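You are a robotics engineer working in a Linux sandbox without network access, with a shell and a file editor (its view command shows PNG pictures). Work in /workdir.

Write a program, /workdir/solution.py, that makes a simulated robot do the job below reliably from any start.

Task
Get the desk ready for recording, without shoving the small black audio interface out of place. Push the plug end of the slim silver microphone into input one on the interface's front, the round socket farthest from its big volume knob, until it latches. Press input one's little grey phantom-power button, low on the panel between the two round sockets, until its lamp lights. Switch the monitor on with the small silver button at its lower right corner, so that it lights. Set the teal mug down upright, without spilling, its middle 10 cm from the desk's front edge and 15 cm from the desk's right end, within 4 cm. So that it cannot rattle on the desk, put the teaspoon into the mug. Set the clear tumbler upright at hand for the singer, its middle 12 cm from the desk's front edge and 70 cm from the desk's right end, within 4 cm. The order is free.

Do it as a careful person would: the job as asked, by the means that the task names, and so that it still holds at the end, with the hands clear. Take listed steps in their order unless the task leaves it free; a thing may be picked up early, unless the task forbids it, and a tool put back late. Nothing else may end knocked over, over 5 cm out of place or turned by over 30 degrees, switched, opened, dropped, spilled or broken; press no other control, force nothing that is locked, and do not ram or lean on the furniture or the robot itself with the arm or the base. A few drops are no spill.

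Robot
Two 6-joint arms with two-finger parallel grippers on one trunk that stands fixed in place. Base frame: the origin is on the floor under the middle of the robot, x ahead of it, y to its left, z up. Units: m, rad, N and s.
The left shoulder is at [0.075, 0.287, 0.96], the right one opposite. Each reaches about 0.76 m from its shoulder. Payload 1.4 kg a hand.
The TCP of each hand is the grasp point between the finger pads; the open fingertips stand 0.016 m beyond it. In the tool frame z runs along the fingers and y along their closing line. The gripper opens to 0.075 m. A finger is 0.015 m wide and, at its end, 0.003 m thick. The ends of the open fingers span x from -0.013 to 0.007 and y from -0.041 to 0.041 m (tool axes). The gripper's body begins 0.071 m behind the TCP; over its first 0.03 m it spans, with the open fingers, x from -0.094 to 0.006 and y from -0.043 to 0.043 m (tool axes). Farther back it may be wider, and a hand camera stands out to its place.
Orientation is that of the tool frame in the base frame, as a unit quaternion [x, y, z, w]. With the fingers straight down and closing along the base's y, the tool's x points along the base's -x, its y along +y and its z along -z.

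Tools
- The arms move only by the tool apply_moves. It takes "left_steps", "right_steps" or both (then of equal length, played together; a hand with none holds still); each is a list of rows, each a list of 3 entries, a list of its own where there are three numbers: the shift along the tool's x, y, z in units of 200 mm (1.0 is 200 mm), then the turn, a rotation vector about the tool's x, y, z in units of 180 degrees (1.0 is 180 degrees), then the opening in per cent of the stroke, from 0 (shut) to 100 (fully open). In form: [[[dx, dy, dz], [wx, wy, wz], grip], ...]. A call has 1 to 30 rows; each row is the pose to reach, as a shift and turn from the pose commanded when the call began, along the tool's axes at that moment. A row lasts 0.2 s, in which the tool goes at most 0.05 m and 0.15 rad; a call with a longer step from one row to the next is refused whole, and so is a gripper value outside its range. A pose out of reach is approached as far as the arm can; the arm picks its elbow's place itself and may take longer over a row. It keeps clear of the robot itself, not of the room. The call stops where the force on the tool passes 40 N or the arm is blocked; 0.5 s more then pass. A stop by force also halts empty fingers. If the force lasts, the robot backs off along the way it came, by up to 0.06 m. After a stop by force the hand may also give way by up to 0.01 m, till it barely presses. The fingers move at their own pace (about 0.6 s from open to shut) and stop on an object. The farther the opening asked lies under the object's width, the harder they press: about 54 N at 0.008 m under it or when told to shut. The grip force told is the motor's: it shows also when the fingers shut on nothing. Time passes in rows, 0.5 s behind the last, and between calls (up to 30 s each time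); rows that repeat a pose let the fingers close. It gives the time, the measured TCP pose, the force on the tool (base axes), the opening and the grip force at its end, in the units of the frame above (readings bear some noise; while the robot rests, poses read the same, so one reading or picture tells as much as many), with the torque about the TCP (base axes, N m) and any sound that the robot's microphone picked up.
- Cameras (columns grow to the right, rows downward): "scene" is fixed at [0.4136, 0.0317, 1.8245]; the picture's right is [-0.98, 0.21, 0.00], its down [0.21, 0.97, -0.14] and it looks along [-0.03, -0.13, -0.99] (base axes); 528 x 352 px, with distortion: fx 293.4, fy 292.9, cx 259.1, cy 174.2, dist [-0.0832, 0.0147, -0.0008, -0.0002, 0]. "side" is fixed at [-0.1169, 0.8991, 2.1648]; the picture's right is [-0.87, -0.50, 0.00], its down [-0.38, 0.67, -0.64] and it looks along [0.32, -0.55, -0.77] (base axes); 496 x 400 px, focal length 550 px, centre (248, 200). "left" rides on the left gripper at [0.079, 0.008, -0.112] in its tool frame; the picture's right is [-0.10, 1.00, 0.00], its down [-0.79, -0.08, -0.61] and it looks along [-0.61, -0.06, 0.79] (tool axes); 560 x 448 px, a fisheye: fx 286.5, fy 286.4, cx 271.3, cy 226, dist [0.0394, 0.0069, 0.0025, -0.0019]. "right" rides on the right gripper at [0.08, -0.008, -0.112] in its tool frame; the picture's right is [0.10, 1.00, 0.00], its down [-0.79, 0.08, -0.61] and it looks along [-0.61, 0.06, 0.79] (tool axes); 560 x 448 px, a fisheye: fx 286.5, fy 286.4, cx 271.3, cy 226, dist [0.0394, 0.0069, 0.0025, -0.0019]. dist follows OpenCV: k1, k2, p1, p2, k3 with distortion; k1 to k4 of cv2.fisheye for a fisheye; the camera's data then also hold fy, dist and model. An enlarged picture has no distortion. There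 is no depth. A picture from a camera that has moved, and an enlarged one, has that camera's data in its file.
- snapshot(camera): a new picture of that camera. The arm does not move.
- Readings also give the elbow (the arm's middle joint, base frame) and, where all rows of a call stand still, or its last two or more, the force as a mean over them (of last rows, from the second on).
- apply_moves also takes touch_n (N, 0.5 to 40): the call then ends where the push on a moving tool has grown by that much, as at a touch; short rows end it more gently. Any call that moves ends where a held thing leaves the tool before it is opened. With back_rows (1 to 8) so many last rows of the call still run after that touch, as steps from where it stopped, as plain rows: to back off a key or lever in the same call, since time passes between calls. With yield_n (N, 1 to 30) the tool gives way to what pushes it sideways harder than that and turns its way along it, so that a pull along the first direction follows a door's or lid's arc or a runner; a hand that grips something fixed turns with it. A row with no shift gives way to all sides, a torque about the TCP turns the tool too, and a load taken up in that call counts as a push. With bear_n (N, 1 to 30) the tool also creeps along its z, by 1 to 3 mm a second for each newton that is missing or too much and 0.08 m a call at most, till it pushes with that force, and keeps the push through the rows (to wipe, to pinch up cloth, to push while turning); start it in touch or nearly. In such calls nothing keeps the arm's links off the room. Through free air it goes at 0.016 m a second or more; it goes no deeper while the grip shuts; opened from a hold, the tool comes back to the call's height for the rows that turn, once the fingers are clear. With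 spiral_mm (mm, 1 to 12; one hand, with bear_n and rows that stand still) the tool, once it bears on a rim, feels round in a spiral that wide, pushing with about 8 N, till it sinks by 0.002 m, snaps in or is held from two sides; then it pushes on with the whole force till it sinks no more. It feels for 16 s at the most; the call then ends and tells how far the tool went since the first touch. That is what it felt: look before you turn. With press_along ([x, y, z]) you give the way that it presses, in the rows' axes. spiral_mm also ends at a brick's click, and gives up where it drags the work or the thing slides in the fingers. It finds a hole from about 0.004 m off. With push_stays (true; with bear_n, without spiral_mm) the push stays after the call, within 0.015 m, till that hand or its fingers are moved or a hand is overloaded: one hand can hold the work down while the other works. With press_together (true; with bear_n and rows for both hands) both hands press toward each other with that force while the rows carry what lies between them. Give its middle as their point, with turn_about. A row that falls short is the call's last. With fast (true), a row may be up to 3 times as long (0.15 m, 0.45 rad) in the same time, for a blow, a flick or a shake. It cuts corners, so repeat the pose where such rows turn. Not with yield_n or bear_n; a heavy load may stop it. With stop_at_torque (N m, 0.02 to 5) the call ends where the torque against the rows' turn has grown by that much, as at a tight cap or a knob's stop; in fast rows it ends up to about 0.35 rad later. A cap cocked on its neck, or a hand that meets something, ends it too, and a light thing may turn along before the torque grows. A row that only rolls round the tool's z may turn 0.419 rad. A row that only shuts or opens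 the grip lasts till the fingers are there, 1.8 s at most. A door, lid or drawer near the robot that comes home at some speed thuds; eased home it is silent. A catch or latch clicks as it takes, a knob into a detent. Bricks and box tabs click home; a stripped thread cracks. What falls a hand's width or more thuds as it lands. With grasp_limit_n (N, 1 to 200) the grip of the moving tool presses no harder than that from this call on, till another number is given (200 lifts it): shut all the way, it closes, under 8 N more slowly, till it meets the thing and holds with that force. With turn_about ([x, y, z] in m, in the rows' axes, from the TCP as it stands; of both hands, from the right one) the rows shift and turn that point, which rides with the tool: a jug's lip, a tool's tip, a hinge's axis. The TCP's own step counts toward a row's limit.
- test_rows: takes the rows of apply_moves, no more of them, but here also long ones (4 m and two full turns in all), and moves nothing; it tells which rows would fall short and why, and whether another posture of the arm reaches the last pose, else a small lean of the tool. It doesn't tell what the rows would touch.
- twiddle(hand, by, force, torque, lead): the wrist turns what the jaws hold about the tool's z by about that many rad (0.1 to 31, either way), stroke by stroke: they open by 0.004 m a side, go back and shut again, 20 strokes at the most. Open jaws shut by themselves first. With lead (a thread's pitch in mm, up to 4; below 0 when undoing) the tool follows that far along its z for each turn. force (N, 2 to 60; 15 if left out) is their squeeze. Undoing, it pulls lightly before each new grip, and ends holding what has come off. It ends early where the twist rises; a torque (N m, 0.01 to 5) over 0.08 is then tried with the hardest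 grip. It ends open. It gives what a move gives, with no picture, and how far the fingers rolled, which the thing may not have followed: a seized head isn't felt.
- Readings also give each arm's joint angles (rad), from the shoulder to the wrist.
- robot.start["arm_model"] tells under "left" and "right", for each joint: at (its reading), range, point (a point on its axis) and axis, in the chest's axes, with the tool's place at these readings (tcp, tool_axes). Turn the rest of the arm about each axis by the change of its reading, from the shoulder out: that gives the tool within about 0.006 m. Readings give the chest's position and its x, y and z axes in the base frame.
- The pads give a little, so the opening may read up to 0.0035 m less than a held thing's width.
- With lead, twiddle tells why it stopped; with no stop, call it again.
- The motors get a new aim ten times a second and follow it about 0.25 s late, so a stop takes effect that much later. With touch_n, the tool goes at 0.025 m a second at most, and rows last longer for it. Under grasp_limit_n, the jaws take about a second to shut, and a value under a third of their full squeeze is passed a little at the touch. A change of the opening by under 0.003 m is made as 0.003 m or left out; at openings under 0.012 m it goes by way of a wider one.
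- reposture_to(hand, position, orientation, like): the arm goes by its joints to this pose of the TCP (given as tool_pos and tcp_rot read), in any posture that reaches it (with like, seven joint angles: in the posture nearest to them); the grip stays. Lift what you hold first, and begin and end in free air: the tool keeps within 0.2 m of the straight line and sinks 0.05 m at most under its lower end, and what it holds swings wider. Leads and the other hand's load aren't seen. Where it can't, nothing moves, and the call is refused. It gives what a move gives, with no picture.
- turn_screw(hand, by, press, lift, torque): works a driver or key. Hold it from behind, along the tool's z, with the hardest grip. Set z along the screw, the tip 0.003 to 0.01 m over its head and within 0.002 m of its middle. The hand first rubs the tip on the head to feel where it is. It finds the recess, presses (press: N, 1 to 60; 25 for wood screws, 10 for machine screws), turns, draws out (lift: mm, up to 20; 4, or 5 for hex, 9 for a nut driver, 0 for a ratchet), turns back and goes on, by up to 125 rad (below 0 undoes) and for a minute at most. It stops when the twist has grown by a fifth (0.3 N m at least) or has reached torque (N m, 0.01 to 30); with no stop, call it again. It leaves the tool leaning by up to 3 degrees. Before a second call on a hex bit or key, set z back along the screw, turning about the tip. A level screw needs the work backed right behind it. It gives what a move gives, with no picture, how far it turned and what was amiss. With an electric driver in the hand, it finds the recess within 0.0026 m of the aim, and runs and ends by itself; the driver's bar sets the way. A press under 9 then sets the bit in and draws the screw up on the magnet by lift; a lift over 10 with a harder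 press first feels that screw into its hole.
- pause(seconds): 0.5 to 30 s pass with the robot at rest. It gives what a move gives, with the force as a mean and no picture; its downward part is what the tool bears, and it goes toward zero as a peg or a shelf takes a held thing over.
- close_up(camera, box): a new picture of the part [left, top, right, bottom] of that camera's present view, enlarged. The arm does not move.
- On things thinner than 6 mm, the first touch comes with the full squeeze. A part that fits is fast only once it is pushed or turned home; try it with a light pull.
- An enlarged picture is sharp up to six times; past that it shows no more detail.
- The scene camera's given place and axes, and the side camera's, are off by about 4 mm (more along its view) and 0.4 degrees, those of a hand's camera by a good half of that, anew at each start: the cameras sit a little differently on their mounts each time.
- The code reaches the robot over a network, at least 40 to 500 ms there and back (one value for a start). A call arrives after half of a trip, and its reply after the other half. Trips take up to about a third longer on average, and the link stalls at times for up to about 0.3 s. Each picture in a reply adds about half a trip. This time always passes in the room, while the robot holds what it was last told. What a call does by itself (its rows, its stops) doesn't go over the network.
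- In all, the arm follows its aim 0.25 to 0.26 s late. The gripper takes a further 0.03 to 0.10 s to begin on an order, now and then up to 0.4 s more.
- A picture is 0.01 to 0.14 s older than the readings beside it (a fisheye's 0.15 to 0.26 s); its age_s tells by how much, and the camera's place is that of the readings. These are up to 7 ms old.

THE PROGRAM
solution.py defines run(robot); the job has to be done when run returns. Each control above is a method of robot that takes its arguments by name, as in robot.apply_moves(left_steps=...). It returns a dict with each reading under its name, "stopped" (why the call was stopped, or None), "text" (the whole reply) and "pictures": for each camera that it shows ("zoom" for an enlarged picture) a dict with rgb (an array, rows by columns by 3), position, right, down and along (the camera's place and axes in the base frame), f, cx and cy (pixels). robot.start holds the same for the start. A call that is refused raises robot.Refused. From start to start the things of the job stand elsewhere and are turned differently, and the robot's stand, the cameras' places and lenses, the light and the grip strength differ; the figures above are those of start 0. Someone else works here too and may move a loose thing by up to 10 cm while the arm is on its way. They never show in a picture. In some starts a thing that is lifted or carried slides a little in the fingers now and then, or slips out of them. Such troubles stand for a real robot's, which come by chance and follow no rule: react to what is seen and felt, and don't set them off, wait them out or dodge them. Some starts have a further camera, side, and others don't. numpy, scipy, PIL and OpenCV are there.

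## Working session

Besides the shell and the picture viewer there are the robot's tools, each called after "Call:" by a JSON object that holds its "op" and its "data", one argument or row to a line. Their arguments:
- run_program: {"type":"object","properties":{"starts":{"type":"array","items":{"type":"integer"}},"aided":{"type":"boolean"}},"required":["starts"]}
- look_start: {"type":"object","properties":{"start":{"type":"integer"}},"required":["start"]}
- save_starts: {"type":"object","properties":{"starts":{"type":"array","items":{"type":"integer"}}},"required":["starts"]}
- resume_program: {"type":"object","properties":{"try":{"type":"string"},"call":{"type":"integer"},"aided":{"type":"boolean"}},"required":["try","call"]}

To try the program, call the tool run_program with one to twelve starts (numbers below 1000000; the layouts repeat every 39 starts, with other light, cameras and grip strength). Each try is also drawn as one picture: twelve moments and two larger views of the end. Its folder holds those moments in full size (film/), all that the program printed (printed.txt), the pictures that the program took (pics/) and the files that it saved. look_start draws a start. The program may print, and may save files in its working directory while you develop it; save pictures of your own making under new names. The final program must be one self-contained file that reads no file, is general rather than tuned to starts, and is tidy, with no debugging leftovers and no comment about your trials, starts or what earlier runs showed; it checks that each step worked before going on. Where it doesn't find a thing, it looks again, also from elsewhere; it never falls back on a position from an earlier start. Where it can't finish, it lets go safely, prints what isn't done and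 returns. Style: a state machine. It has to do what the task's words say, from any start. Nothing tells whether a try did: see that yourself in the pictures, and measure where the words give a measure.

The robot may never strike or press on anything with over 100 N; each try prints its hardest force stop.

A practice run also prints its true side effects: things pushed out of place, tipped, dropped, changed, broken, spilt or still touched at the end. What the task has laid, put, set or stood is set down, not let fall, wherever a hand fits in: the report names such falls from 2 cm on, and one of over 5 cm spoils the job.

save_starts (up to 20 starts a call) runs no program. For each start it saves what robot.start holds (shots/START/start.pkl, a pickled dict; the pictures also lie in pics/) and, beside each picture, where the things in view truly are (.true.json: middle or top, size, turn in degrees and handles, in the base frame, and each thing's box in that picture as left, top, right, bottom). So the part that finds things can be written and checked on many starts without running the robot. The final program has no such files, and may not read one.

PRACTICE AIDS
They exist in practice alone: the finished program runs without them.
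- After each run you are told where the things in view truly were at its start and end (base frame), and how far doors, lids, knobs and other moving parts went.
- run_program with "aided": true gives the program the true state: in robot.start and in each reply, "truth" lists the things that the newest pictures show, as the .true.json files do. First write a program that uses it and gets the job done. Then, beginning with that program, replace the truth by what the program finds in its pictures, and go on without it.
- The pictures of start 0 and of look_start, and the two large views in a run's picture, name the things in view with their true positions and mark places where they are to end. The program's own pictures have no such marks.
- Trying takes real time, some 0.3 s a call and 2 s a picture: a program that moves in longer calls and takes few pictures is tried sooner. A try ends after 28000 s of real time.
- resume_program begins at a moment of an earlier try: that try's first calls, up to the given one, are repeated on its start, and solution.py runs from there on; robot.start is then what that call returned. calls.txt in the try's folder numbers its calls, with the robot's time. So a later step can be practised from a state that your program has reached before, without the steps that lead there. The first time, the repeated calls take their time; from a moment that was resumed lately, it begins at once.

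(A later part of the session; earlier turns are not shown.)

Call:
{"op": "run_program", "data": {
  "starts": [0,1,2,5,9,10,11,18,27,30],
  "aided": true
}}

```text
start 0: the program ran to its end; ended at 522 s after 64 calls; force stops 0; side effects: none; picture: runs/073_start0/film.png
truly, at the start (base frame, m): audio interface middle [0.555, -0.057, 0.761], turned -84.0 degrees; mug middle [0.394, -0.339, 0.775], turned 103.0 degrees; desk front top [0.385, 0.25, 0.728], turned -90.0 degrees; teaspoon middle [0.336, -0.147, 0.735], turned 14.0 degrees; tumbler middle [0.449, 0.307, 0.774], turned -91.0 degrees; condenser microphone middle [0.332, 0.2, 0.738], turned -90.0 degrees; input one gain knob middle [0.48, 0.003, 0.78], turned to 0.0 degrees (shut 0.0, open 270.0); input two gain knob middle [0.484, -0.04, 0.781], turned to 0.0 degrees (shut 0.0, open 270.0); monitor mix knob middle [0.487, -0.059, 0.78], turned to 135.0 degrees (shut 0.0, open 270.0); main volume knob middle [0.492, -0.129, 0.776], turned to 45.0 degrees (shut 0.0, open 270.0); memory card middle [0.546, 0.182, 0.729], turned -78.0 degrees; headphone volume knob middle [0.497, -0.158, 0.783], turned to 0.0 degrees (shut 0.0, open 270.0); headphone plug middle [0.502, -0.158, 0.755], turned -84.0 degrees
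truly, at the end (base frame, m): audio interface middle [0.556, -0.06, 0.761], turned -84.0 degrees; mug middle [0.394, -0.339, 0.775], turned 103.0 degrees; desk front top [0.385, 0.25, 0.728], turned -90.0 degrees; teaspoon middle [0.336, -0.147, 0.735], turned 14.0 degrees; tumbler middle [0.449, 0.307, 0.774], turned -91.0 degrees
truly, parts that move: input one gain knob turns from 0 (shut) to 270 (open) degrees: 0 at the start, 0 to 0 on the way, 0 at the end; input two gain knob turns from 0 (shut) to 270 (open) degrees: 0 at the start, 0 to 0 on the way, 0 at the end; monitor mix knob turns from 0 (shut) to 270 (open) degrees: 135 at the start, 135 to 135 on the way, 135 at the end; main volume knob turns from 0 (shut) to 270 (open) degrees: 45 at the start, 45 to 45 on the way, 45 at the end; headphone volume knob turns from 0 (shut) to 270 (open) degrees: 0 at the start, 0 to 0 on the way, 0 at the end; monitor power button slides from 0 (shut) to 2 (open) mm: -0 at the start, -0 to -0 on the way, -0 at the end; input two release tab turns from 0 (shut) to 30 (open) degrees: -0 at the start, -0 to -0 on the way, -0 at the end; input one release tab turns from 0 (shut) to 30 (open) degrees: -0 at the start, -0 to -0 on the way, -0 at the end

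start 1: the program ran to its end; ended at 514 s after 63 calls; force stops 0; side effects: none; picture: runs/073_start1/film.png
truly, at the start (base frame, m): audio interface middle [0.559, -0.111, 0.761], turned -79.0 degrees; mug middle [0.496, -0.325, 0.775], turned 83.0 degrees; desk front top [0.385, 0.2, 0.728], turned -90.0 degrees; teaspoon middle [0.347, -0.085, 0.735], turned -48.0 degrees; tumbler middle [0.448, 0.308, 0.774], turned -109.0 degrees; condenser microphone middle [0.332, 0.15, 0.738], turned -90.0 degrees; monitor mix knob middle [0.491, -0.119, 0.779], turned to 135.0 degrees (shut 0.0, open 270.0); input two gain knob middle [0.487, -0.101, 0.78], turned to 0.0 degrees (shut 0.0, open 270.0); main volume knob middle [0.502, -0.189, 0.776], turned to 45.0 degrees (shut 0.0, open 270.0); headphone volume knob middle [0.51, -0.217, 0.783], turned to 0.0 degrees (shut 0.0, open 270.0); input one gain knob middle [0.478, -0.058, 0.779], turned to 0.0 degrees (shut 0.0, open 270.0); headphone plug middle [0.515, -0.217, 0.755], turned -79.0 degrees; memory card middle [0.546, 0.132, 0.729], turned -78.0 degrees; enter key middle [0.584, 0.19, 0.736], slid to -0.0 (shut 0.0, open 0.002); keypad point key middle [0.584, 0.208, 0.736], slid to -0.0 (shut 0.0, open 0.002); keypad zero key middle [0.583, 0.234, 0.736], slid to -0.0 (shut 0.0, open 0.002)
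truly, at the end (base frame, m): audio interface middle [0.56, -0.115, 0.761], turned -79.0 degrees; mug middle [0.496, -0.325, 0.775], turned 83.0 degrees; desk front top [0.385, 0.2, 0.728], turned -90.0 degrees; teaspoon middle [0.347, -0.085, 0.735], turned -48.0 degrees; tumbler middle [0.448, 0.308, 0.774], turned -109.0 degrees; wireless mouse middle [0.39, 0.62, 0.752], turned -90.0 degrees
truly, parts that move: monitor mix knob turns from 0 (shut) to 270 (open) degrees: 135 at the start, 135 to 135 on the way, 135 at the end; input two gain knob turns from 0 (shut) to 270 (open) degrees: 0 at the start, 0 to 0 on the way, 0 at the end; main volume knob turns from 0 (shut) to 270 (open) degrees: 45 at the start, 45 to 45 on the way, 45 at the end; headphone volume knob turns from 0 (shut) to 270 (open) degrees: 0 at the start, 0 to 0 on the way, 0 at the end; input one gain knob turns from 0 (shut) to 270 (open) degrees: 0 at the start, 0 to 0 on the way, 0 at the end; enter key slides from 0 (shut) to 2 (open) mm: -0 at the start, -0 to -0 on the way, -0 at the end; keypad point key slides from 0 (shut) to 2 (open) mm: -0 at the start, -0 to -0 on the way, -0 at the end; keypad zero key slides from 0 (shut) to 2 (open) mm: -0 at the start, -0 to -0 on the way, -0 at the end

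start 2: the program ran to its end; ended at 507 s after 64 calls; force stops 0; side effects: none; picture: runs/073_start2/film.png
truly, at the start (base frame, m): audio interface middle [0.605, -0.107, 0.761], turned -84.0 degrees; mug middle [0.557, -0.417, 0.775], turned -16.0 degrees; desk front top [0.435, 0.2, 0.728], turned -90.0 degrees; teaspoon middle [0.419, -0.235, 0.735], turned -77.0 degrees; tumbler middle [0.534, 0.169, 0.774], turned 1.0 degrees; condenser microphone middle [0.382, 0.15, 0.738], turned -90.0 degrees; monitor mix knob middle [0.537, -0.109, 0.78], turned to 135.0 degrees (shut 0.0, open 270.0); main volume knob middle [0.542, -0.179, 0.776], turned to 45.0 degrees (shut 0.0, open 270.0); input two gain knob middle [0.534, -0.09, 0.781], turned to 0.0 degrees (shut 0.0, open 270.0); headphone volume knob middle [0.547, -0.208, 0.783], turned to 0.0 degrees (shut 0.0, open 270.0); input one gain knob middle [0.53, -0.047, 0.78], turned to 0.0 degrees (shut 0.0, open 270.0); headphone plug middle [0.552, -0.208, 0.755], turned -84.0 degrees; memory card middle [0.596, 0.132, 0.729], turned -78.0 degrees
truly, at the end (base frame, m): audio interface middle [0.605, -0.107, 0.761], turned -84.0 degrees; input one phantom power button middle [0.531, -0.048, 0.762], slid to -0.0 (shut 0.0, open 0.002); mug middle [0.557, -0.417, 0.775], turned -16.0 degrees; desk front top [0.435, 0.2, 0.728], turned -90.0 degrees; teaspoon middle [0.419, -0.235, 0.735], turned -77.0 degrees; tumbler middle [0.534, 0.169, 0.774], turned 1.0 degrees
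truly, parts that move: monitor mix knob turns from 0 (shut) to 270 (open) degrees: 135 at the start, 135 to 135 on the way, 135 at the end; main volume knob turns from 0 (shut) to 270 (open) degrees: 45 at the start, 45 to 45 on the way, 45 at the end; input two gain knob turns from 0 (shut) to 270 (open) degrees: 0 at the start, 0 to 0 on the way, 0 at the end; headphone volume knob turns from 0 (shut) to 270 (open) degrees: 0 at the start, 0 to 0 on the way, 0 at the end; input one gain knob turns from 0 (shut) to 270 (open) degrees: 0 at the start, 0 to 0 on the way, 0 at the end; monitor power button slides from 0 (shut) to 2 (open) mm: -0 at the start, -0 to -0 on the way, -0 at the end; input one phantom power button slides from 0 (shut) to 2 (open) mm: -0 at the start, -0 to -0 on the way, -0 at the end; input two release tab turns from 0 (shut) to 30 (open) degrees: -0 at the start, -0 to -0 on the way, -0 at the end

start 5: the program ran to its end; ended at 508 s after 63 calls; force stops 0; side effects: none; picture: runs/073_start5/film.png
truly, at the start (base frame, m): audio interface middle [0.559, -0.061, 0.761], turned -79.0 degrees; mug middle [0.419, -0.274, 0.775], turned -62.0 degrees; desk front top [0.385, 0.25, 0.728], turned -90.0 degrees; teaspoon middle [0.413, -0.045, 0.735], turned -84.0 degrees; tumbler middle [0.533, 0.138, 0.775], turned 98.0 degrees; condenser microphone middle [0.332, 0.2, 0.738], turned -90.0 degrees; input two gain knob middle [0.487, -0.051, 0.78], turned to 0.0 degrees (shut 0.0, open 270.0); monitor mix knob middle [0.491, -0.069, 0.779], turned to 135.0 degrees (shut 0.0, open 270.0); input one gain knob middle [0.478, -0.008, 0.779], turned to 0.0 degrees (shut 0.0, open 270.0); main volume knob middle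 [0.503, -0.139, 0.776], turned to 45.0 degrees (shut 0.0, open 270.0); headphone volume knob middle [0.51, -0.167, 0.783], turned to 0.0 degrees (shut 0.0, open 270.0); headphone plug middle [0.515, -0.167, 0.755], turned -79.0 degrees; memory card middle [0.546, 0.182, 0.729], turned -78.0 degrees
truly, at the end (base frame, m): audio interface middle [0.561, -0.065, 0.761], turned -79.0 degrees; mug middle [0.419, -0.274, 0.775], turned -62.0 degrees; desk front top [0.385, 0.25, 0.728], turned -90.0 degrees; teaspoon middle [0.413, -0.045, 0.735], turned -84.0 degrees; tumbler middle [0.533, 0.138, 0.775], turned 98.0 degrees
truly, parts that move: input two gain knob turns from 0 (shut) to 270 (open) degrees: 0 at the start, 0 to 0 on the way, 0 at the end; monitor mix knob turns from 0 (shut) to 270 (open) degrees: 135 at the start, 135 to 135 on the way, 135 at the end; input one gain knob turns from 0 (shut) to 270 (open) degrees: 0 at the start, 0 to 0 on the way, 0 at the end; main volume knob turns from 0 (shut) to 270 (open) degrees: 45 at the start, 45 to 45 on the way, 45 at the end; headphone volume knob turns from 0 (shut) to 270 (open) degrees: 0 at the start, 0 to 0 on the way, 0 at the end; input two release tab turns from 0 (shut) to 30 (open) degrees: -0 at the start, -0 to -0 on the way, -0 at the end; input one release tab turns from 0 (shut) to 30 (open) degrees: -0 at the start, -0 to -0 on the way, -0 at the end; right speaker power switch turns from -11 (shut) to 11 (open) degrees: -11 at the start, -11 to -11 on the way, -11 at the end

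start 9: the program ran to its end; ended at 520 s after 61 calls; force stops 0; side effects: none; picture: runs/073_start9/film.png
truly, at the start (base frame, m): audio interface middle [0.505, -0.057, 0.761], turned -84.0 degrees; mug middle [0.456, -0.236, 0.775], turned -31.0 degrees; desk front top [0.335, 0.25, 0.728], turned -90.0 degrees; teaspoon middle [0.271, -0.189, 0.735], turned -33.0 degrees; tumbler middle [0.386, 0.33, 0.774], turned -63.0 degrees; headphone volume knob middle [0.447, -0.158, 0.783], turned to 0.0 degrees (shut 0.0, open 270.0); main volume knob middle [0.442, -0.129, 0.776], turned to 45.0 degrees (shut 0.0, open 270.0); monitor mix knob middle [0.437, -0.059, 0.78], turned to 135.0 degrees (shut 0.0, open 270.0); input two gain knob middle [0.434, -0.04, 0.781], turned to 0.0 degrees (shut 0.0, open 270.0); headphone plug middle [0.452, -0.158, 0.755], turned -84.0 degrees; condenser microphone middle [0.282, 0.2, 0.738], turned -90.0 degrees; input one gain knob middle [0.43, 0.003, 0.78], turned to 0.0 degrees (shut 0.0, open 270.0); memory card middle [0.496, 0.182, 0.729], turned -78.0 degrees; right speaker power switch middle [0.67, -0.133, 1.109], turned to -11.0 degrees (shut -11.0, open 11.0); enter key middle [0.534, 0.24, 0.736], slid to -0.0 (shut 0.0, open 0.002); keypad point key middle [0.534, 0.258, 0.736], slid to -0.0 (shut 0.0, open 0.002)
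truly, at the end (base frame, m): audio interface middle [0.505, -0.065, 0.76], turned -83.0 degrees; mug middle [0.458, -0.237, 0.775], turned -26.0 degrees; desk front top [0.335, 0.25, 0.728], turned -90.0 degrees; teaspoon middle [0.271, -0.189, 0.735], turned -33.0 degrees; tumbler middle [0.386, 0.33, 0.774], turned -63.0 degrees; wireless mouse middle [0.34, 0.67, 0.752], turned -90.0 degrees; mouse pad middle [0.34, 0.67, 0.729], turned -90.0 degrees; right mouse button middle [0.369, 0.654, 0.762], slid to -0.0 (shut 0.0, open 0.001); scroll wheel middle [0.37, 0.67, 0.76], turned to 0.0 degrees (shut 0.0, open 360.0); left mouse button middle [0.369, 0.686, 0.762], slid to -0.0 (shut 0.0, open 0.001)
truly, parts that move: headphone volume knob turns from 0 (shut) to 270 (open) degrees: 0 at the start, 0 to 0 on the way, 0 at the end; main volume knob turns from 0 (shut) to 270 (open) degrees: 45 at the start, 45 to 45 on the way, 45 at the end; monitor mix knob turns from 0 (shut) to 270 (open) degrees: 135 at the start, 135 to 135 on the way, 135 at the end; input two gain knob turns from 0 (shut) to 270 (open) degrees: 0 at the start, 0 to 0 on the way, 0 at the end; input one gain knob turns from 0 (shut) to 270 (open) degrees: 0 at the start, 0 to 0 on the way, 0 at the end; right speaker power switch turns from -11 (shut) to 11 (open) degrees: -11 at the start, -11 to -11 on the way, -11 at the end; enter key slides from 0 (shut) to 2 (open) mm: -0 at the start, -0 to -0 on the way, -0 at the end; keypad point key slides from 0 (shut) to 2 (open) mm: -0 at the start, -0 to -0 on the way, -0 at the end

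start 10: the program ran to its end; ended at 507 s after 63 calls; force stops 0; side effects: none; picture: runs/073_start10/film.png
truly, at the start (base frame, m): audio interface middle [0.505, -0.007, 0.761], turned -84.0 degrees; mug middle [0.33, -0.277, 0.775], turned -146.0 degrees; desk front top [0.335, 0.3, 0.728], turned -90.0 degrees; teaspoon middle [0.315, 0.003, 0.735], turned 36.0 degrees; tumbler middle [0.423, 0.198, 0.774], turned 171.0 degrees; condenser microphone middle [0.282, 0.25, 0.738], turned -90.0 degrees; input one gain knob middle [0.43, 0.053, 0.78], turned to 0.0 degrees (shut 0.0, open 270.0); input two gain knob middle [0.434, 0.01, 0.781], turned to 0.0 degrees (shut 0.0, open 270.0); monitor mix knob middle [0.437, -0.009, 0.78], turned to 135.0 degrees (shut 0.0, open 270.0); memory card middle [0.496, 0.232, 0.729], turned -78.0 degrees; main volume knob middle [0.442, -0.079, 0.776], turned to 45.0 degrees (shut 0.0, open 270.0); headphone volume knob middle [0.447, -0.108, 0.783], turned to 0.0 degrees (shut 0.0, open 270.0); enter key middle [0.534, 0.29, 0.736], slid to -0.0 (shut 0.0, open 0.002); keypad point key middle [0.534, 0.308, 0.736], slid to -0.0 (shut 0.0, open 0.002); headphone plug middle [0.452, -0.108, 0.755], turned -84.0 degrees; keypad equals key middle [0.553, 0.291, 0.738], slid to -0.0 (shut 0.0, open 0.002)
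truly, at the end (base frame, m): audio interface middle [0.506, -0.01, 0.761], turned -84.0 degrees; mug middle [0.33, -0.277, 0.775], turned -146.0 degrees; desk front top [0.335, 0.3, 0.728], turned -90.0 degrees; teaspoon middle [0.315, 0.003, 0.735], turned 36.0 degrees; tumbler middle [0.423, 0.198, 0.774], turned 171.0 degrees; wireless mouse middle [0.34, 0.72, 0.752], turned -90.0 degrees; mouse pad middle [0.34, 0.72, 0.729], turned -90.0 degrees; right mouse button middle [0.369, 0.704, 0.762], slid to -0.0 (shut 0.0, open 0.001); scroll wheel middle [0.37, 0.72, 0.76], turned to 0.0 degrees (shut 0.0, open 360.0); left mouse button middle [0.369, 0.736, 0.762], slid to -0.0 (shut 0.0, open 0.001)
truly, parts that move: input one gain knob turns from 0 (shut) to 270 (open) degrees: 0 at the start, 0 to 0 on the way, 0 at the end; input two gain knob turns from 0 (shut) to 270 (open) degrees: 0 at the start, 0 to 0 on the way, 0 at the end; monitor mix knob turns from 0 (shut) to 270 (open) degrees: 135 at the start, 135 to 135 on the way, 135 at the end; main volume knob turns from 0 (shut) to 270 (open) degrees: 45 at the start, 45 to 45 on the way, 45 at the end; headphone volume knob turns from 0 (shut) to 270 (open) degrees: 0 at the start, 0 to 0 on the way, 0 at the end; enter key slides from 0 (shut) to 2 (open) mm: -0 at the start, -0 to -0 on the way, -0 at the end; keypad point key slides from 0 (shut) to 2 (open) mm: -0 at the start, -0 to -0 on the way, -0 at the end; keypad equals key slides from 0 (shut) to 2 (open) mm: -0 at the start, -0 to -0 on the way, -0 at the end

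start 11: the program ran to its end; ended at 511 s after 60 calls; force stops 0; side effects: none; picture: runs/073_start11/film.png
truly, at the start (base frame, m): audio interface middle [0.655, -0.057, 0.761], turned -84.0 degrees; mug middle [0.424, -0.318, 0.775], turned 165.0 degrees; desk front top [0.485, 0.25, 0.728], turned -90.0 degrees; teaspoon middle [0.413, -0.222, 0.735], turned 11.0 degrees; tumbler middle [0.526, 0.374, 0.774], turned 73.0 degrees; condenser microphone middle [0.432, 0.2, 0.738], turned -90.0 degrees; headphone volume knob middle [0.597, -0.158, 0.783], turned to 0.0 degrees (shut 0.0, open 270.0); main volume knob middle [0.592, -0.129, 0.776], turned to 45.0 degrees (shut 0.0, open 270.0); monitor mix knob middle [0.587, -0.059, 0.78], turned to 135.0 degrees (shut 0.0, open 270.0); input two gain knob middle [0.584, -0.04, 0.781], turned to 0.0 degrees (shut 0.0, open 270.0); headphone plug middle [0.602, -0.158, 0.755], turned -84.0 degrees; input one gain knob middle [0.58, 0.003, 0.78], turned to 0.0 degrees (shut 0.0, open 270.0)
truly, at the end (base frame, m): audio interface middle [0.656, -0.059, 0.761], turned -84.0 degrees; input one phantom power button middle [0.583, 0.001, 0.762], slid to -0.0 (shut 0.0, open 0.002); mug middle [0.424, -0.318, 0.775], turned 165.0 degrees; desk front top [0.485, 0.25, 0.728], turned -90.0 degrees; teaspoon middle [0.413, -0.222, 0.735], turned 11.0 degrees; tumbler middle [0.526, 0.374, 0.774], turned 73.0 degrees
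truly, parts that move: headphone volume knob turns from 0 (shut) to 270 (open) degrees: 0 at the start, 0 to 0 on the way, 0 at the end; main volume knob turns from 0 (shut) to 270 (open) degrees: 45 at the start, 45 to 45 on the way, 45 at the end; monitor mix knob turns from 0 (shut) to 270 (open) degrees: 135 at the start, 135 to 135 on the way, 135 at the end; input two gain knob turns from 0 (shut) to 270 (open) degrees: 0 at the start, 0 to 0 on the way, 0 at the end; input one gain knob turns from 0 (shut) to 270 (open) degrees: 0 at the start, 0 to 0 on the way, 0 at the end; input two release tab turns from 0 (shut) to 30 (open) degrees: -0 at the start, -0 to -0 on the way, -0 at the end; input one release tab turns from 0 (shut) to 30 (open) degrees: -0 at the start, -0 to -0 on the way, -0 at the end; right speaker power switch turns from -11 (shut) to 11 (open) degrees: -11 at the start, -11 to -11 on the way, -11 at the end

start 18: the program ran to its end; ended at 508 s after 64 calls; force stops 0; side effects: none; picture: runs/073_start18/film.png
truly, at the start (base frame, m): audio interface middle [0.605, -0.007, 0.761], turned -84.0 degrees; mug middle [0.433, -0.293, 0.775], turned -92.0 degrees; desk front top [0.435, 0.3, 0.728], turned -90.0 degrees; teaspoon middle [0.377, -0.151, 0.735], turned 154.0 degrees; tumbler middle [0.524, 0.33, 0.774], turned -156.0 degrees; condenser microphone middle [0.382, 0.25, 0.738], turned -90.0 degrees; input one gain knob middle [0.53, 0.053, 0.78], turned to 0.0 degrees (shut 0.0, open 270.0); input two gain knob middle [0.534, 0.01, 0.781], turned to 0.0 degrees (shut 0.0, open 270.0); monitor mix knob middle [0.537, -0.009, 0.78], turned to 135.0 degrees (shut 0.0, open 270.0); memory card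 middle [0.596, 0.232, 0.729], turned -78.0 degrees; main volume knob middle [0.542, -0.079, 0.776], turned to 45.0 degrees (shut 0.0, open 270.0); headphone volume knob middle [0.547, -0.108, 0.783], turned to 0.0 degrees (shut 0.0, open 270.0)
truly, at the end (base frame, m): audio interface middle [0.606, -0.009, 0.761], turned -84.0 degrees; mug middle [0.433, -0.293, 0.775], turned -92.0 degrees; desk front top [0.435, 0.3, 0.728], turned -90.0 degrees; teaspoon middle [0.377, -0.151, 0.735], turned 154.0 degrees; tumbler middle [0.524, 0.33, 0.774], turned -156.0 degrees
truly, parts that move: input one gain knob turns from 0 (shut) to 270 (open) degrees: 0 at the start, 0 to 0 on the way, 0 at the end; input two gain knob turns from 0 (shut) to 270 (open) degrees: 0 at the start, 0 to 0 on the way, 0 at the end; monitor mix knob turns from 0 (shut) to 270 (open) degrees: 135 at the start, 135 to 135 on the way, 135 at the end; main volume knob turns from 0 (shut) to 270 (open) degrees: 45 at the start, 45 to 45 on the way, 45 at the end; headphone volume knob turns from 0 (shut) to 270 (open) degrees: 0 at the start, 0 to 0 on the way, 0 at the end; monitor power button slides from 0 (shut) to 2 (open) mm: -0 at the start, -0 to -0 on the way, -0 at the end; input two release tab turns from 0 (shut) to 30 (open) degrees: -0 at the start, -0 to -0 on the way, -0 at the end; input one release tab turns from 0 (shut) to 30 (open) degrees: -0 at the start, -0 to -0 on the way, -0 at the end

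start 27: the program ran to its end; ended at 400 s after 58 calls; force stops 0; side effects: none; picture: runs/073_start27/film.png
truly, at the start (base frame, m): audio interface middle [0.555, -0.057, 0.761], turned -84.0 degrees; mug middle [0.419, -0.328, 0.775], turned -145.0 degrees; desk front top [0.385, 0.25, 0.728], turned -90.0 degrees; teaspoon middle [0.314, -0.057, 0.735], turned 164.0 degrees; tumbler middle [0.458, 0.39, 0.774], turned -168.0 degrees; condenser microphone middle [0.332, 0.2, 0.738], turned -90.0 degrees; headphone volume knob middle [0.497, -0.158, 0.783], turned to 0.0 degrees (shut 0.0, open 270.0); main volume knob middle [0.492, -0.129, 0.776], turned to 45.0 degrees (shut 0.0, open 270.0); monitor mix knob middle [0.487, -0.059, 0.78], turned to 135.0 degrees (shut 0.0, open 270.0); input two gain knob middle [0.484, -0.04, 0.781], turned to 0.0 degrees (shut 0.0, open 270.0); headphone plug middle [0.502, -0.158, 0.755], turned -84.0 degrees; memory card middle [0.546, 0.182, 0.729], turned -78.0 degrees; enter key middle [0.584, 0.24, 0.736], slid to -0.0 (shut 0.0, open 0.002); keypad point key middle [0.584, 0.258, 0.736], slid to -0.0 (shut 0.0, open 0.002); keypad zero key middle [0.583, 0.284, 0.736], slid to -0.0 (shut 0.0, open 0.002); keypad equals key middle [0.603, 0.241, 0.738], slid to -0.0 (shut 0.0, open 0.002)
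truly, at the end (base frame, m): audio interface middle [0.551, -0.06, 0.751], turned -84.0 degrees; mug middle [0.419, -0.328, 0.775], turned -145.0 degrees; desk front top [0.385, 0.25, 0.728], turned -90.0 degrees; teaspoon middle [0.314, -0.057, 0.735], turned 164.0 degrees; tumbler middle [0.458, 0.39, 0.774], turned -168.0 degrees
truly, parts that move: headphone volume knob turns from 0 (shut) to 270 (open) degrees: 0 at the start, 0 to 0 on the way, 0 at the end; main volume knob turns from 0 (shut) to 270 (open) degrees: 45 at the start, 45 to 45 on the way, 45 at the end; monitor mix knob turns from 0 (shut) to 270 (open) degrees: 135 at the start, 135 to 135 on the way, 135 at the end; input two gain knob turns from 0 (shut) to 270 (open) degrees: 0 at the start, 0 to 0 on the way, 0 at the end; enter key slides from 0 (shut) to 2 (open) mm: -0 at the start, -0 to -0 on the way, -0 at the end; keypad point key slides from 0 (shut) to 2 (open) mm: -0 at the start, -0 to -0 on the way, -0 at the end; keypad zero key slides from 0 (shut) to 2 (open) mm: -0 at the start, -0 to -0 on the way, -0 at the end; keypad equals key slides from 0 (shut) to 2 (open) mm: -0 at the start, -0 to -0 on the way, -0 at the end

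start 30: the program ran to its end; ended at 516 s after 62 calls; force stops 0; side effects: none; picture: runs/073_start30/film.png
truly, at the start (base frame, m): audio interface middle [0.555, -0.007, 0.761], turned -84.0 degrees; mug middle [0.449, -0.194, 0.775], turned -37.0 degrees; desk front top [0.385, 0.3, 0.728], turned -90.0 degrees; teaspoon middle [0.348, -0.033, 0.735], turned -120.0 degrees; tumbler middle [0.429, 0.323, 0.774], turned 171.0 degrees; condenser microphone middle [0.332, 0.25, 0.738], turned -90.0 degrees; input one gain knob middle [0.48, 0.053, 0.78], turned to 0.0 degrees (shut 0.0, open 270.0); input two gain knob middle [0.484, 0.01, 0.781], turned to 0.0 degrees (shut 0.0, open 270.0); monitor mix knob middle [0.487, -0.009, 0.78], turned to 135.0 degrees (shut 0.0, open 270.0); memory card middle [0.546, 0.232, 0.729], turned -78.0 degrees; main volume knob middle [0.492, -0.079, 0.776], turned to 45.0 degrees (shut 0.0, open 270.0); headphone volume knob middle [0.497, -0.108, 0.783], turned to 0.0 degrees (shut 0.0, open 270.0); enter key middle [0.584, 0.29, 0.736], slid to -0.0 (shut 0.0, open 0.002); keypad point key middle [0.584, 0.308, 0.736], slid to -0.0 (shut 0.0, open 0.002); headphone plug middle [0.502, -0.108, 0.755], turned -84.0 degrees; keypad equals key middle [0.603, 0.291, 0.738], slid to -0.0 (shut 0.0, open 0.002)
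truly, at the end (base frame, m): audio interface middle [0.556, -0.008, 0.761], turned -84.0 degrees; mug middle [0.449, -0.194, 0.775], turned -37.0 degrees; desk front top [0.385, 0.3, 0.728], turned -90.0 degrees; teaspoon middle [0.348, -0.033, 0.735], turned -120.0 degrees; tumbler middle [0.429, 0.323, 0.774], turned 171.0 degrees
truly, parts that move: input one gain knob turns from 0 (shut) to 270 (open) degrees: 0 at the start, 0 to 0 on the way, 0 at the end; input two gain knob turns from 0 (shut) to 270 (open) degrees: 0 at the start, 0 to 0 on the way, 0 at the end; monitor mix knob turns from 0 (shut) to 270 (open) degrees: 135 at the start, 135 to 135 on the way, 135 at the end; main volume knob turns from 0 (shut) to 270 (open) degrees: 45 at the start, 45 to 45 on the way, 45 at the end; headphone volume knob turns from 0 (shut) to 270 (open) degrees: 0 at the start, 0 to 0 on the way, 0 at the end; enter key slides from 0 (shut) to 2 (open) mm: -0 at the start, -0 to -0 on the way, -0 at the end; keypad point key slides from 0 (shut) to 2 (open) mm: -0 at the start, -0 to -0 on the way, -0 at the end; keypad equals key slides from 0 (shut) to 2 (open) mm: -0 at the start, -0 to -0 on the way, -0 at the end
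```

```bash
cd /workdir; for d in runs/073_*; do echo $d; grep -E "hold|RESULT|SETBACK" $d/notes.txt; grep " z " $d/notes.txt | awk 'NR%5==1' | sed 's/.* z //' | tr '\n' ' '; echo; done
```

```text
runs/073_start0
#27 t47 hold 11.8 [ 8.5 -3.5 2.7] [-1.4 1.7 12.4] <box [0.55, -0.054, 0.762] y-84.0 t90>
#57 t505 RESULT ok 458 [ 1.191 -0.248 -0.427] <box [0.551, -0.057, 0.762] y-85.0 t90>
[ 0.114 0.026 -0.071] [ 0.841 -0.068 0.041] [ 1.152 0.067 -0.021] [ 1.205 0.044 -0.032] [ 1.405 -0.256 -0.032] [ 1.305 -0.256 -0.132] 
runs/073_start1
#26 t43 hold 13 [ 8.1 -5.2 5.7] [-2.5 1.3 13. ] <box [0.554, -0.109, 0.762] y-79.0 t90>
#56 t498 RESULT ok 455 [-0.013 -0.259 -0.262] <box [0.555, -0.112, 0.762] y-79.0 t90>
[0.1 0. 0. ] [ 0.2  -0.179 0.021] [ 0.175 -0.46  0.035] [ 0.276 -0.359 -0.165] [ 0.287 -0.359 -0.162] [ 0.188 -0.259 -0.162] 
runs/073_start10
#26 t40 hold 12 [ 8.2 -3.2 4.2] [-0.5 0.6 12.5] <box [0.5, -0.004, 0.762] y-84.0 t90>
#56 t492 RESULT ok 452 [ 2.2 0.3 -0.6] <box [0.501, -0.007, 0.762] y-84.0 t90>
[ 0.212 0.035 -0.062] [ 0.838 0.341 -0.251] [ 1.377 0.426 -0.256] [ 1.7 0.2 -0.3] [ 2.  0.4 -0.3] [ 2.1 0.3 -0.5] 
runs/073_start11
#23 t40 hold 8.84 [-0.3 -4.1 16.7] [4.1 2. 9.9] <box [0.65, -0.054, 0.762] y-84.0 t90>
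#53 t496 RESULT ok 455 [-0.588 -0.721 -0.017] <box [0.651, -0.056, 0.762] y-85.0 t90>
[-0.3 -0.2 -0.1] [-0.387 -0.304 -0.098] [-0.3  -0.517 -0.119] [-0.5  -0.508 -0.009] [-0.4  -0.708 -0.009] [-0.487 -0.721 -0.017] 
runs/073_start18
#27 t42 hold 9.45 [10.4 -2.  4. ] [-3.8 0.2 9.2] <box [0.6, -0.004, 0.762] y-84.0 t90>
#57 t493 RESULT ok 451 [ 1.239 -0.363 -0.147] <box [0.601, -0.006, 0.762] y-85.0 t90>
[ 0.2 -0.1 0. ] [ 0.565 -0.093 0.029] [ 0.927 -0.177 -0.167] [ 1.127 -0.277 -0.167] [ 1.239 -0.363 -0.147] [ 1.239 -0.363 -0.147] 
runs/073_start2
#26 t40 hold 11.3 [23.1 -8.2 6.8] [ 1.4 2.2 11.9] <box [0.605, -0.107, 0.76] y-84.0 t82>
#56 t491 RESULT ok 451 [ 2.4 -2.5 -0.5] <box [0.605, -0.107, 0.76] y-84.0 t82>
[ 0.213 -0.92  0.083] [ 0.9 -1.9 -0.1] [ 1.5 -2. -0.3] [ 1.8 -2.2 -0.3] [ 2.1 -2.4 -0.5] [ 2.3 -2.5 -0.5] 
runs/073_start27
#28 t42 hold 11.7 [11.2 -1.9 1. ] [-0.3 1.4 12.2] <box [0.55, -0.054, 0.762] y-84.0 t90>
#51 t385 RESULT COL 343 [-2.2 -6.9 -9.3] <box [0.551, -0.06, 0.751] y-84.0 t90>
[ 0.012 -0.1  0.003] [ 0.159 -0.256 -0.065] [ 0.172 -0.331 -0.135] [ 0.072 -0.111 -0.114] [-0.378 0.303 -0.311] 
runs/073_start30
#25 t44 hold 10.5 [ 4.6 -1. 12.9] [ 0.8 1.5 12.6] <box [0.55, -0.004, 0.762] y-84.0 t90>
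#55 t500 RESULT ok 456 [-1.5 -0.2 -0.2] <box [0.55, -0.005, 0.762] y-85.0 t90>
[-0.226 -0.106 -0.112] [-0.652 -0.091 -0.001] [-0.853 0.009 -0.101] [-1.052 0.009 -0.101] [-1.305 -0.202 -0.124] [-1.417 -0.182 -0.206] 
runs/073_start5
#26 t41 hold 12.1 [ 2.9 -3.4 5. ] [-3.8 0.6 13.3] <box [0.554, -0.059, 0.762] y-79.0 t90>
#56 t493 RESULT ok 452 [ 0.988 0.941 -0.261] <box [0.556, -0.063, 0.762] y-80.0 t90>
[ 0.2 0.1 -0.1] [0.073 0.615 0.01 ] [ 0.662 0.735 -0.172] [ 0.773 0.915 -0.19 ] [ 1.074 0.87 -0.135] [ 0.988 0.841 -0.161] 
runs/073_start9
#24 t44 hold 13 [ -2.7 -13.2  2.9] [-1.3 2.3 12.2] <box [0.5, -0.054, 0.762] y-84.0 t90>
#54 t503 RESULT ok 459 [ 2.2 -0.1 -1.3] <box [0.501, -0.061, 0.761] y-84.0 t90>
[ 0.2  -0.078 0.02 ] [ 0.702 -0.119 -0.029] [ 1.117 -0.192 -0.301] [ 1.5 -0.1 -0.4] [ 2.  0.3 -0.5] [ 2.2 0.2 -0.9] 
```

```bash
cd /workdir && sed -n '/^def begin/,$p' runs/066_start0/solution.py | tail -n +8; for d in runs/068_* runs/069_*; do echo -n "${d: -3} "; grep -E " hold | plug " $d/notes.txt | sed 's/.*<box //' | sed -n '1p;$p' | tr '\n' ' '; echo; done
```

```text
FORCE={}
def stroke(rig,arm,f,pose,s):
    inward=-pose.R[:,2]; tip=f.tip; marks=[]
    def mark():
        n=rig.heard.count('click'); rig.heard=''
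        marks.append(f"{(pose.inverse()(arm.pose(tip))-f.face.button)[2]*1e3:.1f}"+'c'*n); return n
    def aim(gap,force):
        q=arm.solve(f.at(pose,gap/1e3)); return arm.within_range(q+arm.free_lead+arm.chain.give(q,force*inward,f.at(pose,0)(tip)))
    rig.heard=''; arm.pressing=True
    U=lambda n: np.linspace(0,1,n+1)[1:]
    def go(rows): arm.pressing=True; arm.play(rows+rows[-1:]*2); return mark()
    key=f.face.name; F=FORCE.setdefault(key,1.6 if f.face is PANEL else 2.4)
    slide=0.0005*pose.R[:,0]*(f.face is PANEL)
    def A(F,u=1): return aim(1-u*(1+0.4*F),u*F).shifted(u*F*slide)
    arm.lean(0*inward,arm.pose(tip),f.at(pose,0.001),speed=0.02); n=mark()
    n+=go([A(F,u) for u in U((8,4,2)[s])])
    FORCE[key]+=-0.05 if n else 0.25
    marks.insert(0,f"F{F:.1f}")
    for _ in range(5):
        if not n: n+=go([A(F+0.25),A(F+0.5)]); F+=0.5
    at=(pose.inverse()(arm.pose(tip))-f.face.button)*1e3
    return marks,at,mark
def back(arm,f,pose,gap):
    goal=f.at(pose,gap)
    arm.pressing=False; q=arm.joints; target=arm.solve(goal,q); way=np.where(np.abs(target-q)>0.002,np.sign(target-q),np.sign(arm.way_in))
    lead=arm.free_lead+(way-np.sign(arm.way_in))*FRICTION_LAG
    arm.play([arm.within_range(q+(target-q)*u+lead) for u in (0.5,0.85,1,1)]); arm.sliding=way
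def again(arm,f,pose,tol):
    keep=arm.free_lead; hl=arm.hanging_lead; n=[0]
    def first():
        n[0]+=1; return keep.copy() if n[0]==1 else hl()
    arm.hanging_lead=first
    try: arm.line_up(f.at(pose,f.standoff),-pose.R[:,2],f.tip,tol)
    finally: del arm.hanging_lead
def main(robot):
    rig,desk=begin(robot); arm=rig.left; plan=plan_phantom(desk,arm); k0=int(abs(robot.start['pictures']['scene']['position'][0])*1e4)%8
    if plan:
        f,lookout,gate=plan
        try:
            steady_interface(rig,desk); note('HOLD'); arm.opening=PHANTOM_OPENING; arm.travel(gate); arm.follow([lookout],speed=0.08,rest=2)
            pose=look_at_face(rig,arm,PANEL,desk.panel(),35,0.2,0.15)[0]; arm.step_to(f.at(pose,0.025))
            pose=look_at_face(rig,arm,PANEL,pose,15,0.1,0.08)[0]
            arm.line_up(f.at(pose,f.standoff),-pose.R[:,2],f.tip,0.002)
            for k in range(k0,k0+36):
                corner=0
                again(arm,f,pose,0.0012)
                pose=look_at_face(rig,arm,PANEL,pose,15,0.1,0.08)[0]
                if np.linalg.norm(arm.miss(f.at(pose,f.standoff),f.tip,-pose.R[:,2]))>0.001: again(arm,f,pose,0.001)
                marks,at,mark=stroke(rig,arm,f,pose,k%3); back(arm,f,pose,0.028); mark()
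                note('trial','PC'[corner],k%3,1,'-',' '.join(marks),at[:2]); note('z',tr('box'),robot.T['audio interface']['centre'][2])
        except Setback as e: note('SETBACK',e)
        try: arm.glide(gate,speed=0.08)
        except Setback: pass
        Job.clear_away(type('J',(),{'rig':rig})())
    arm.opening=0.0
    bezel=find_bezel(rig,desk,arm); f=monitor_fingering(desk,arm,bezel)
    arm.follow([f.at(bezel,0.065)],speed=0.12,rest=2)
    bezel,picture=look_at_face(rig,arm,BEZEL,bezel,35,0.2); lit=BEZEL.lit(picture,bezel); inward=-bezel.R[:,2]
    arm.step_to(f.at(bezel,0.04)); bezel=look_at_face(rig,arm,BEZEL,bezel,12,0.07)[0]; f.standoff=0.02
    arm.line_up(f.at(bezel,0.02),inward,f.tip,0.002)
    for k in range(k0,k0+66):
        again(arm,f,bezel,0.0015)
        marks,at,mark=stroke(rig,arm,f,bezel,k%3); back(arm,f,bezel,0.035); mark()
        try: bezel,picture=look_at_face(rig,arm,BEZEL,bezel,12,0.07)
        except Setback: note('lost'); bezel,picture=look_at_face(rig,arm,BEZEL,bezel,30,0.2)
        now=BEZEL.lit(picture,bezel); note('trial M',k%3,1,'ok' if now!=lit else 'MISS',' '.join(marks),at[:2]); lit=now
    arm.glide(arm.aim.shifted(0.07*bezel.R[:,2]+0.03*EZ))
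    arm.park()
312 [0.55, -0.054, 0.762] y-84.0 t90> [0.549, -0.056, 0.751] y-85.0 t90> 
318 [0.6, -0.054, 0.762] y-84.0 t90> [0.6, -0.054, 0.762] y-84.0 t90> 
319 [0.554, -0.059, 0.762] y-79.0 t90> [0.554, -0.06, 0.762] y-79.0 t90> 
320 [0.55, -0.104, 0.762] y-84.0 t90> [0.55, -0.105, 0.762] y-85.0 t90> 
321 [0.5, -0.054, 0.762] y-84.0 t90> [0.501, -0.056, 0.762] y-84.0 t89> 
322 [0.5, -0.004, 0.762] y-84.0 t90> [0.501, -0.005, 0.762] y-85.0 t90> 
324 [0.6, -0.104, 0.762] y-84.0 t90> [0.6, -0.105, 0.762] y-84.0 t90> 
325 [0.55, -0.054, 0.762] y-84.0 t90> [0.551, -0.061, 0.761] y-84.0 t89> 
326 [0.5, -0.004, 0.762] y-84.0 t90> [0.5, -0.005, 0.762] y-84.0 t90> 
327 [0.6, -0.054, 0.762] y-84.0 t90> [0.601, -0.056, 0.762] y-84.0 t90> 
328 [0.55, -0.104, 0.762] y-84.0 t90> [0.55, -0.105, 0.762] y-84.0 t90> 
329 [0.6, -0.104, 0.762] y-84.0 t90> [0.6, -0.105, 0.762] y-85.0 t90> 
332 [0.504, -0.059, 0.762] y-79.0 t90> [0.504, -0.06, 0.762] y-79.0 t90> 
333 [0.5, -0.054, 0.762] y-84.0 t90> [0.499, -0.056, 0.751] y-85.0 t90> 
335 [0.6, -0.054, 0.762] y-84.0 t90> [0.6, -0.055, 0.762] y-84.0 t90> 
336 [0.6, -0.054, 0.762] y-84.0 t90> [0.6, -0.055, 0.762] y-84.0 t90> 
337 [0.6, -0.104, 0.762] y-84.0 t90> [0.6, -0.105, 0.762] y-85.0 t90> 
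338 [0.6, -0.104, 0.762] y-84.0 t90> [0.6, -0.104, 0.762] y-85.0 t90> 
339 [0.55, -0.054, 0.762] y-84.0 t90> [0.551, -0.056, 0.762] y-84.0 t90> 
340 [0.604, -0.059, 0.762] y-79.0 t90> [0.604, -0.061, 0.762] y-79.0 t90> 
341 [0.554, -0.109, 0.762] y-79.0 t90> [0.554, -0.11, 0.762] y-79.0 t90> 
342 [0.55, -0.004, 0.762] y-84.0 t90> [0.55, -0.005, 0.762] y-84.0 t90> 
343 [0.554, -0.11, 0.762] y-79.0 t90> [0.554, -0.11, 0.762] y-79.0 t90> 
344 [0.5, -0.054, 0.762] y-84.0 t90> [0.501, -0.058, 0.762] y-85.0 t90> 
```

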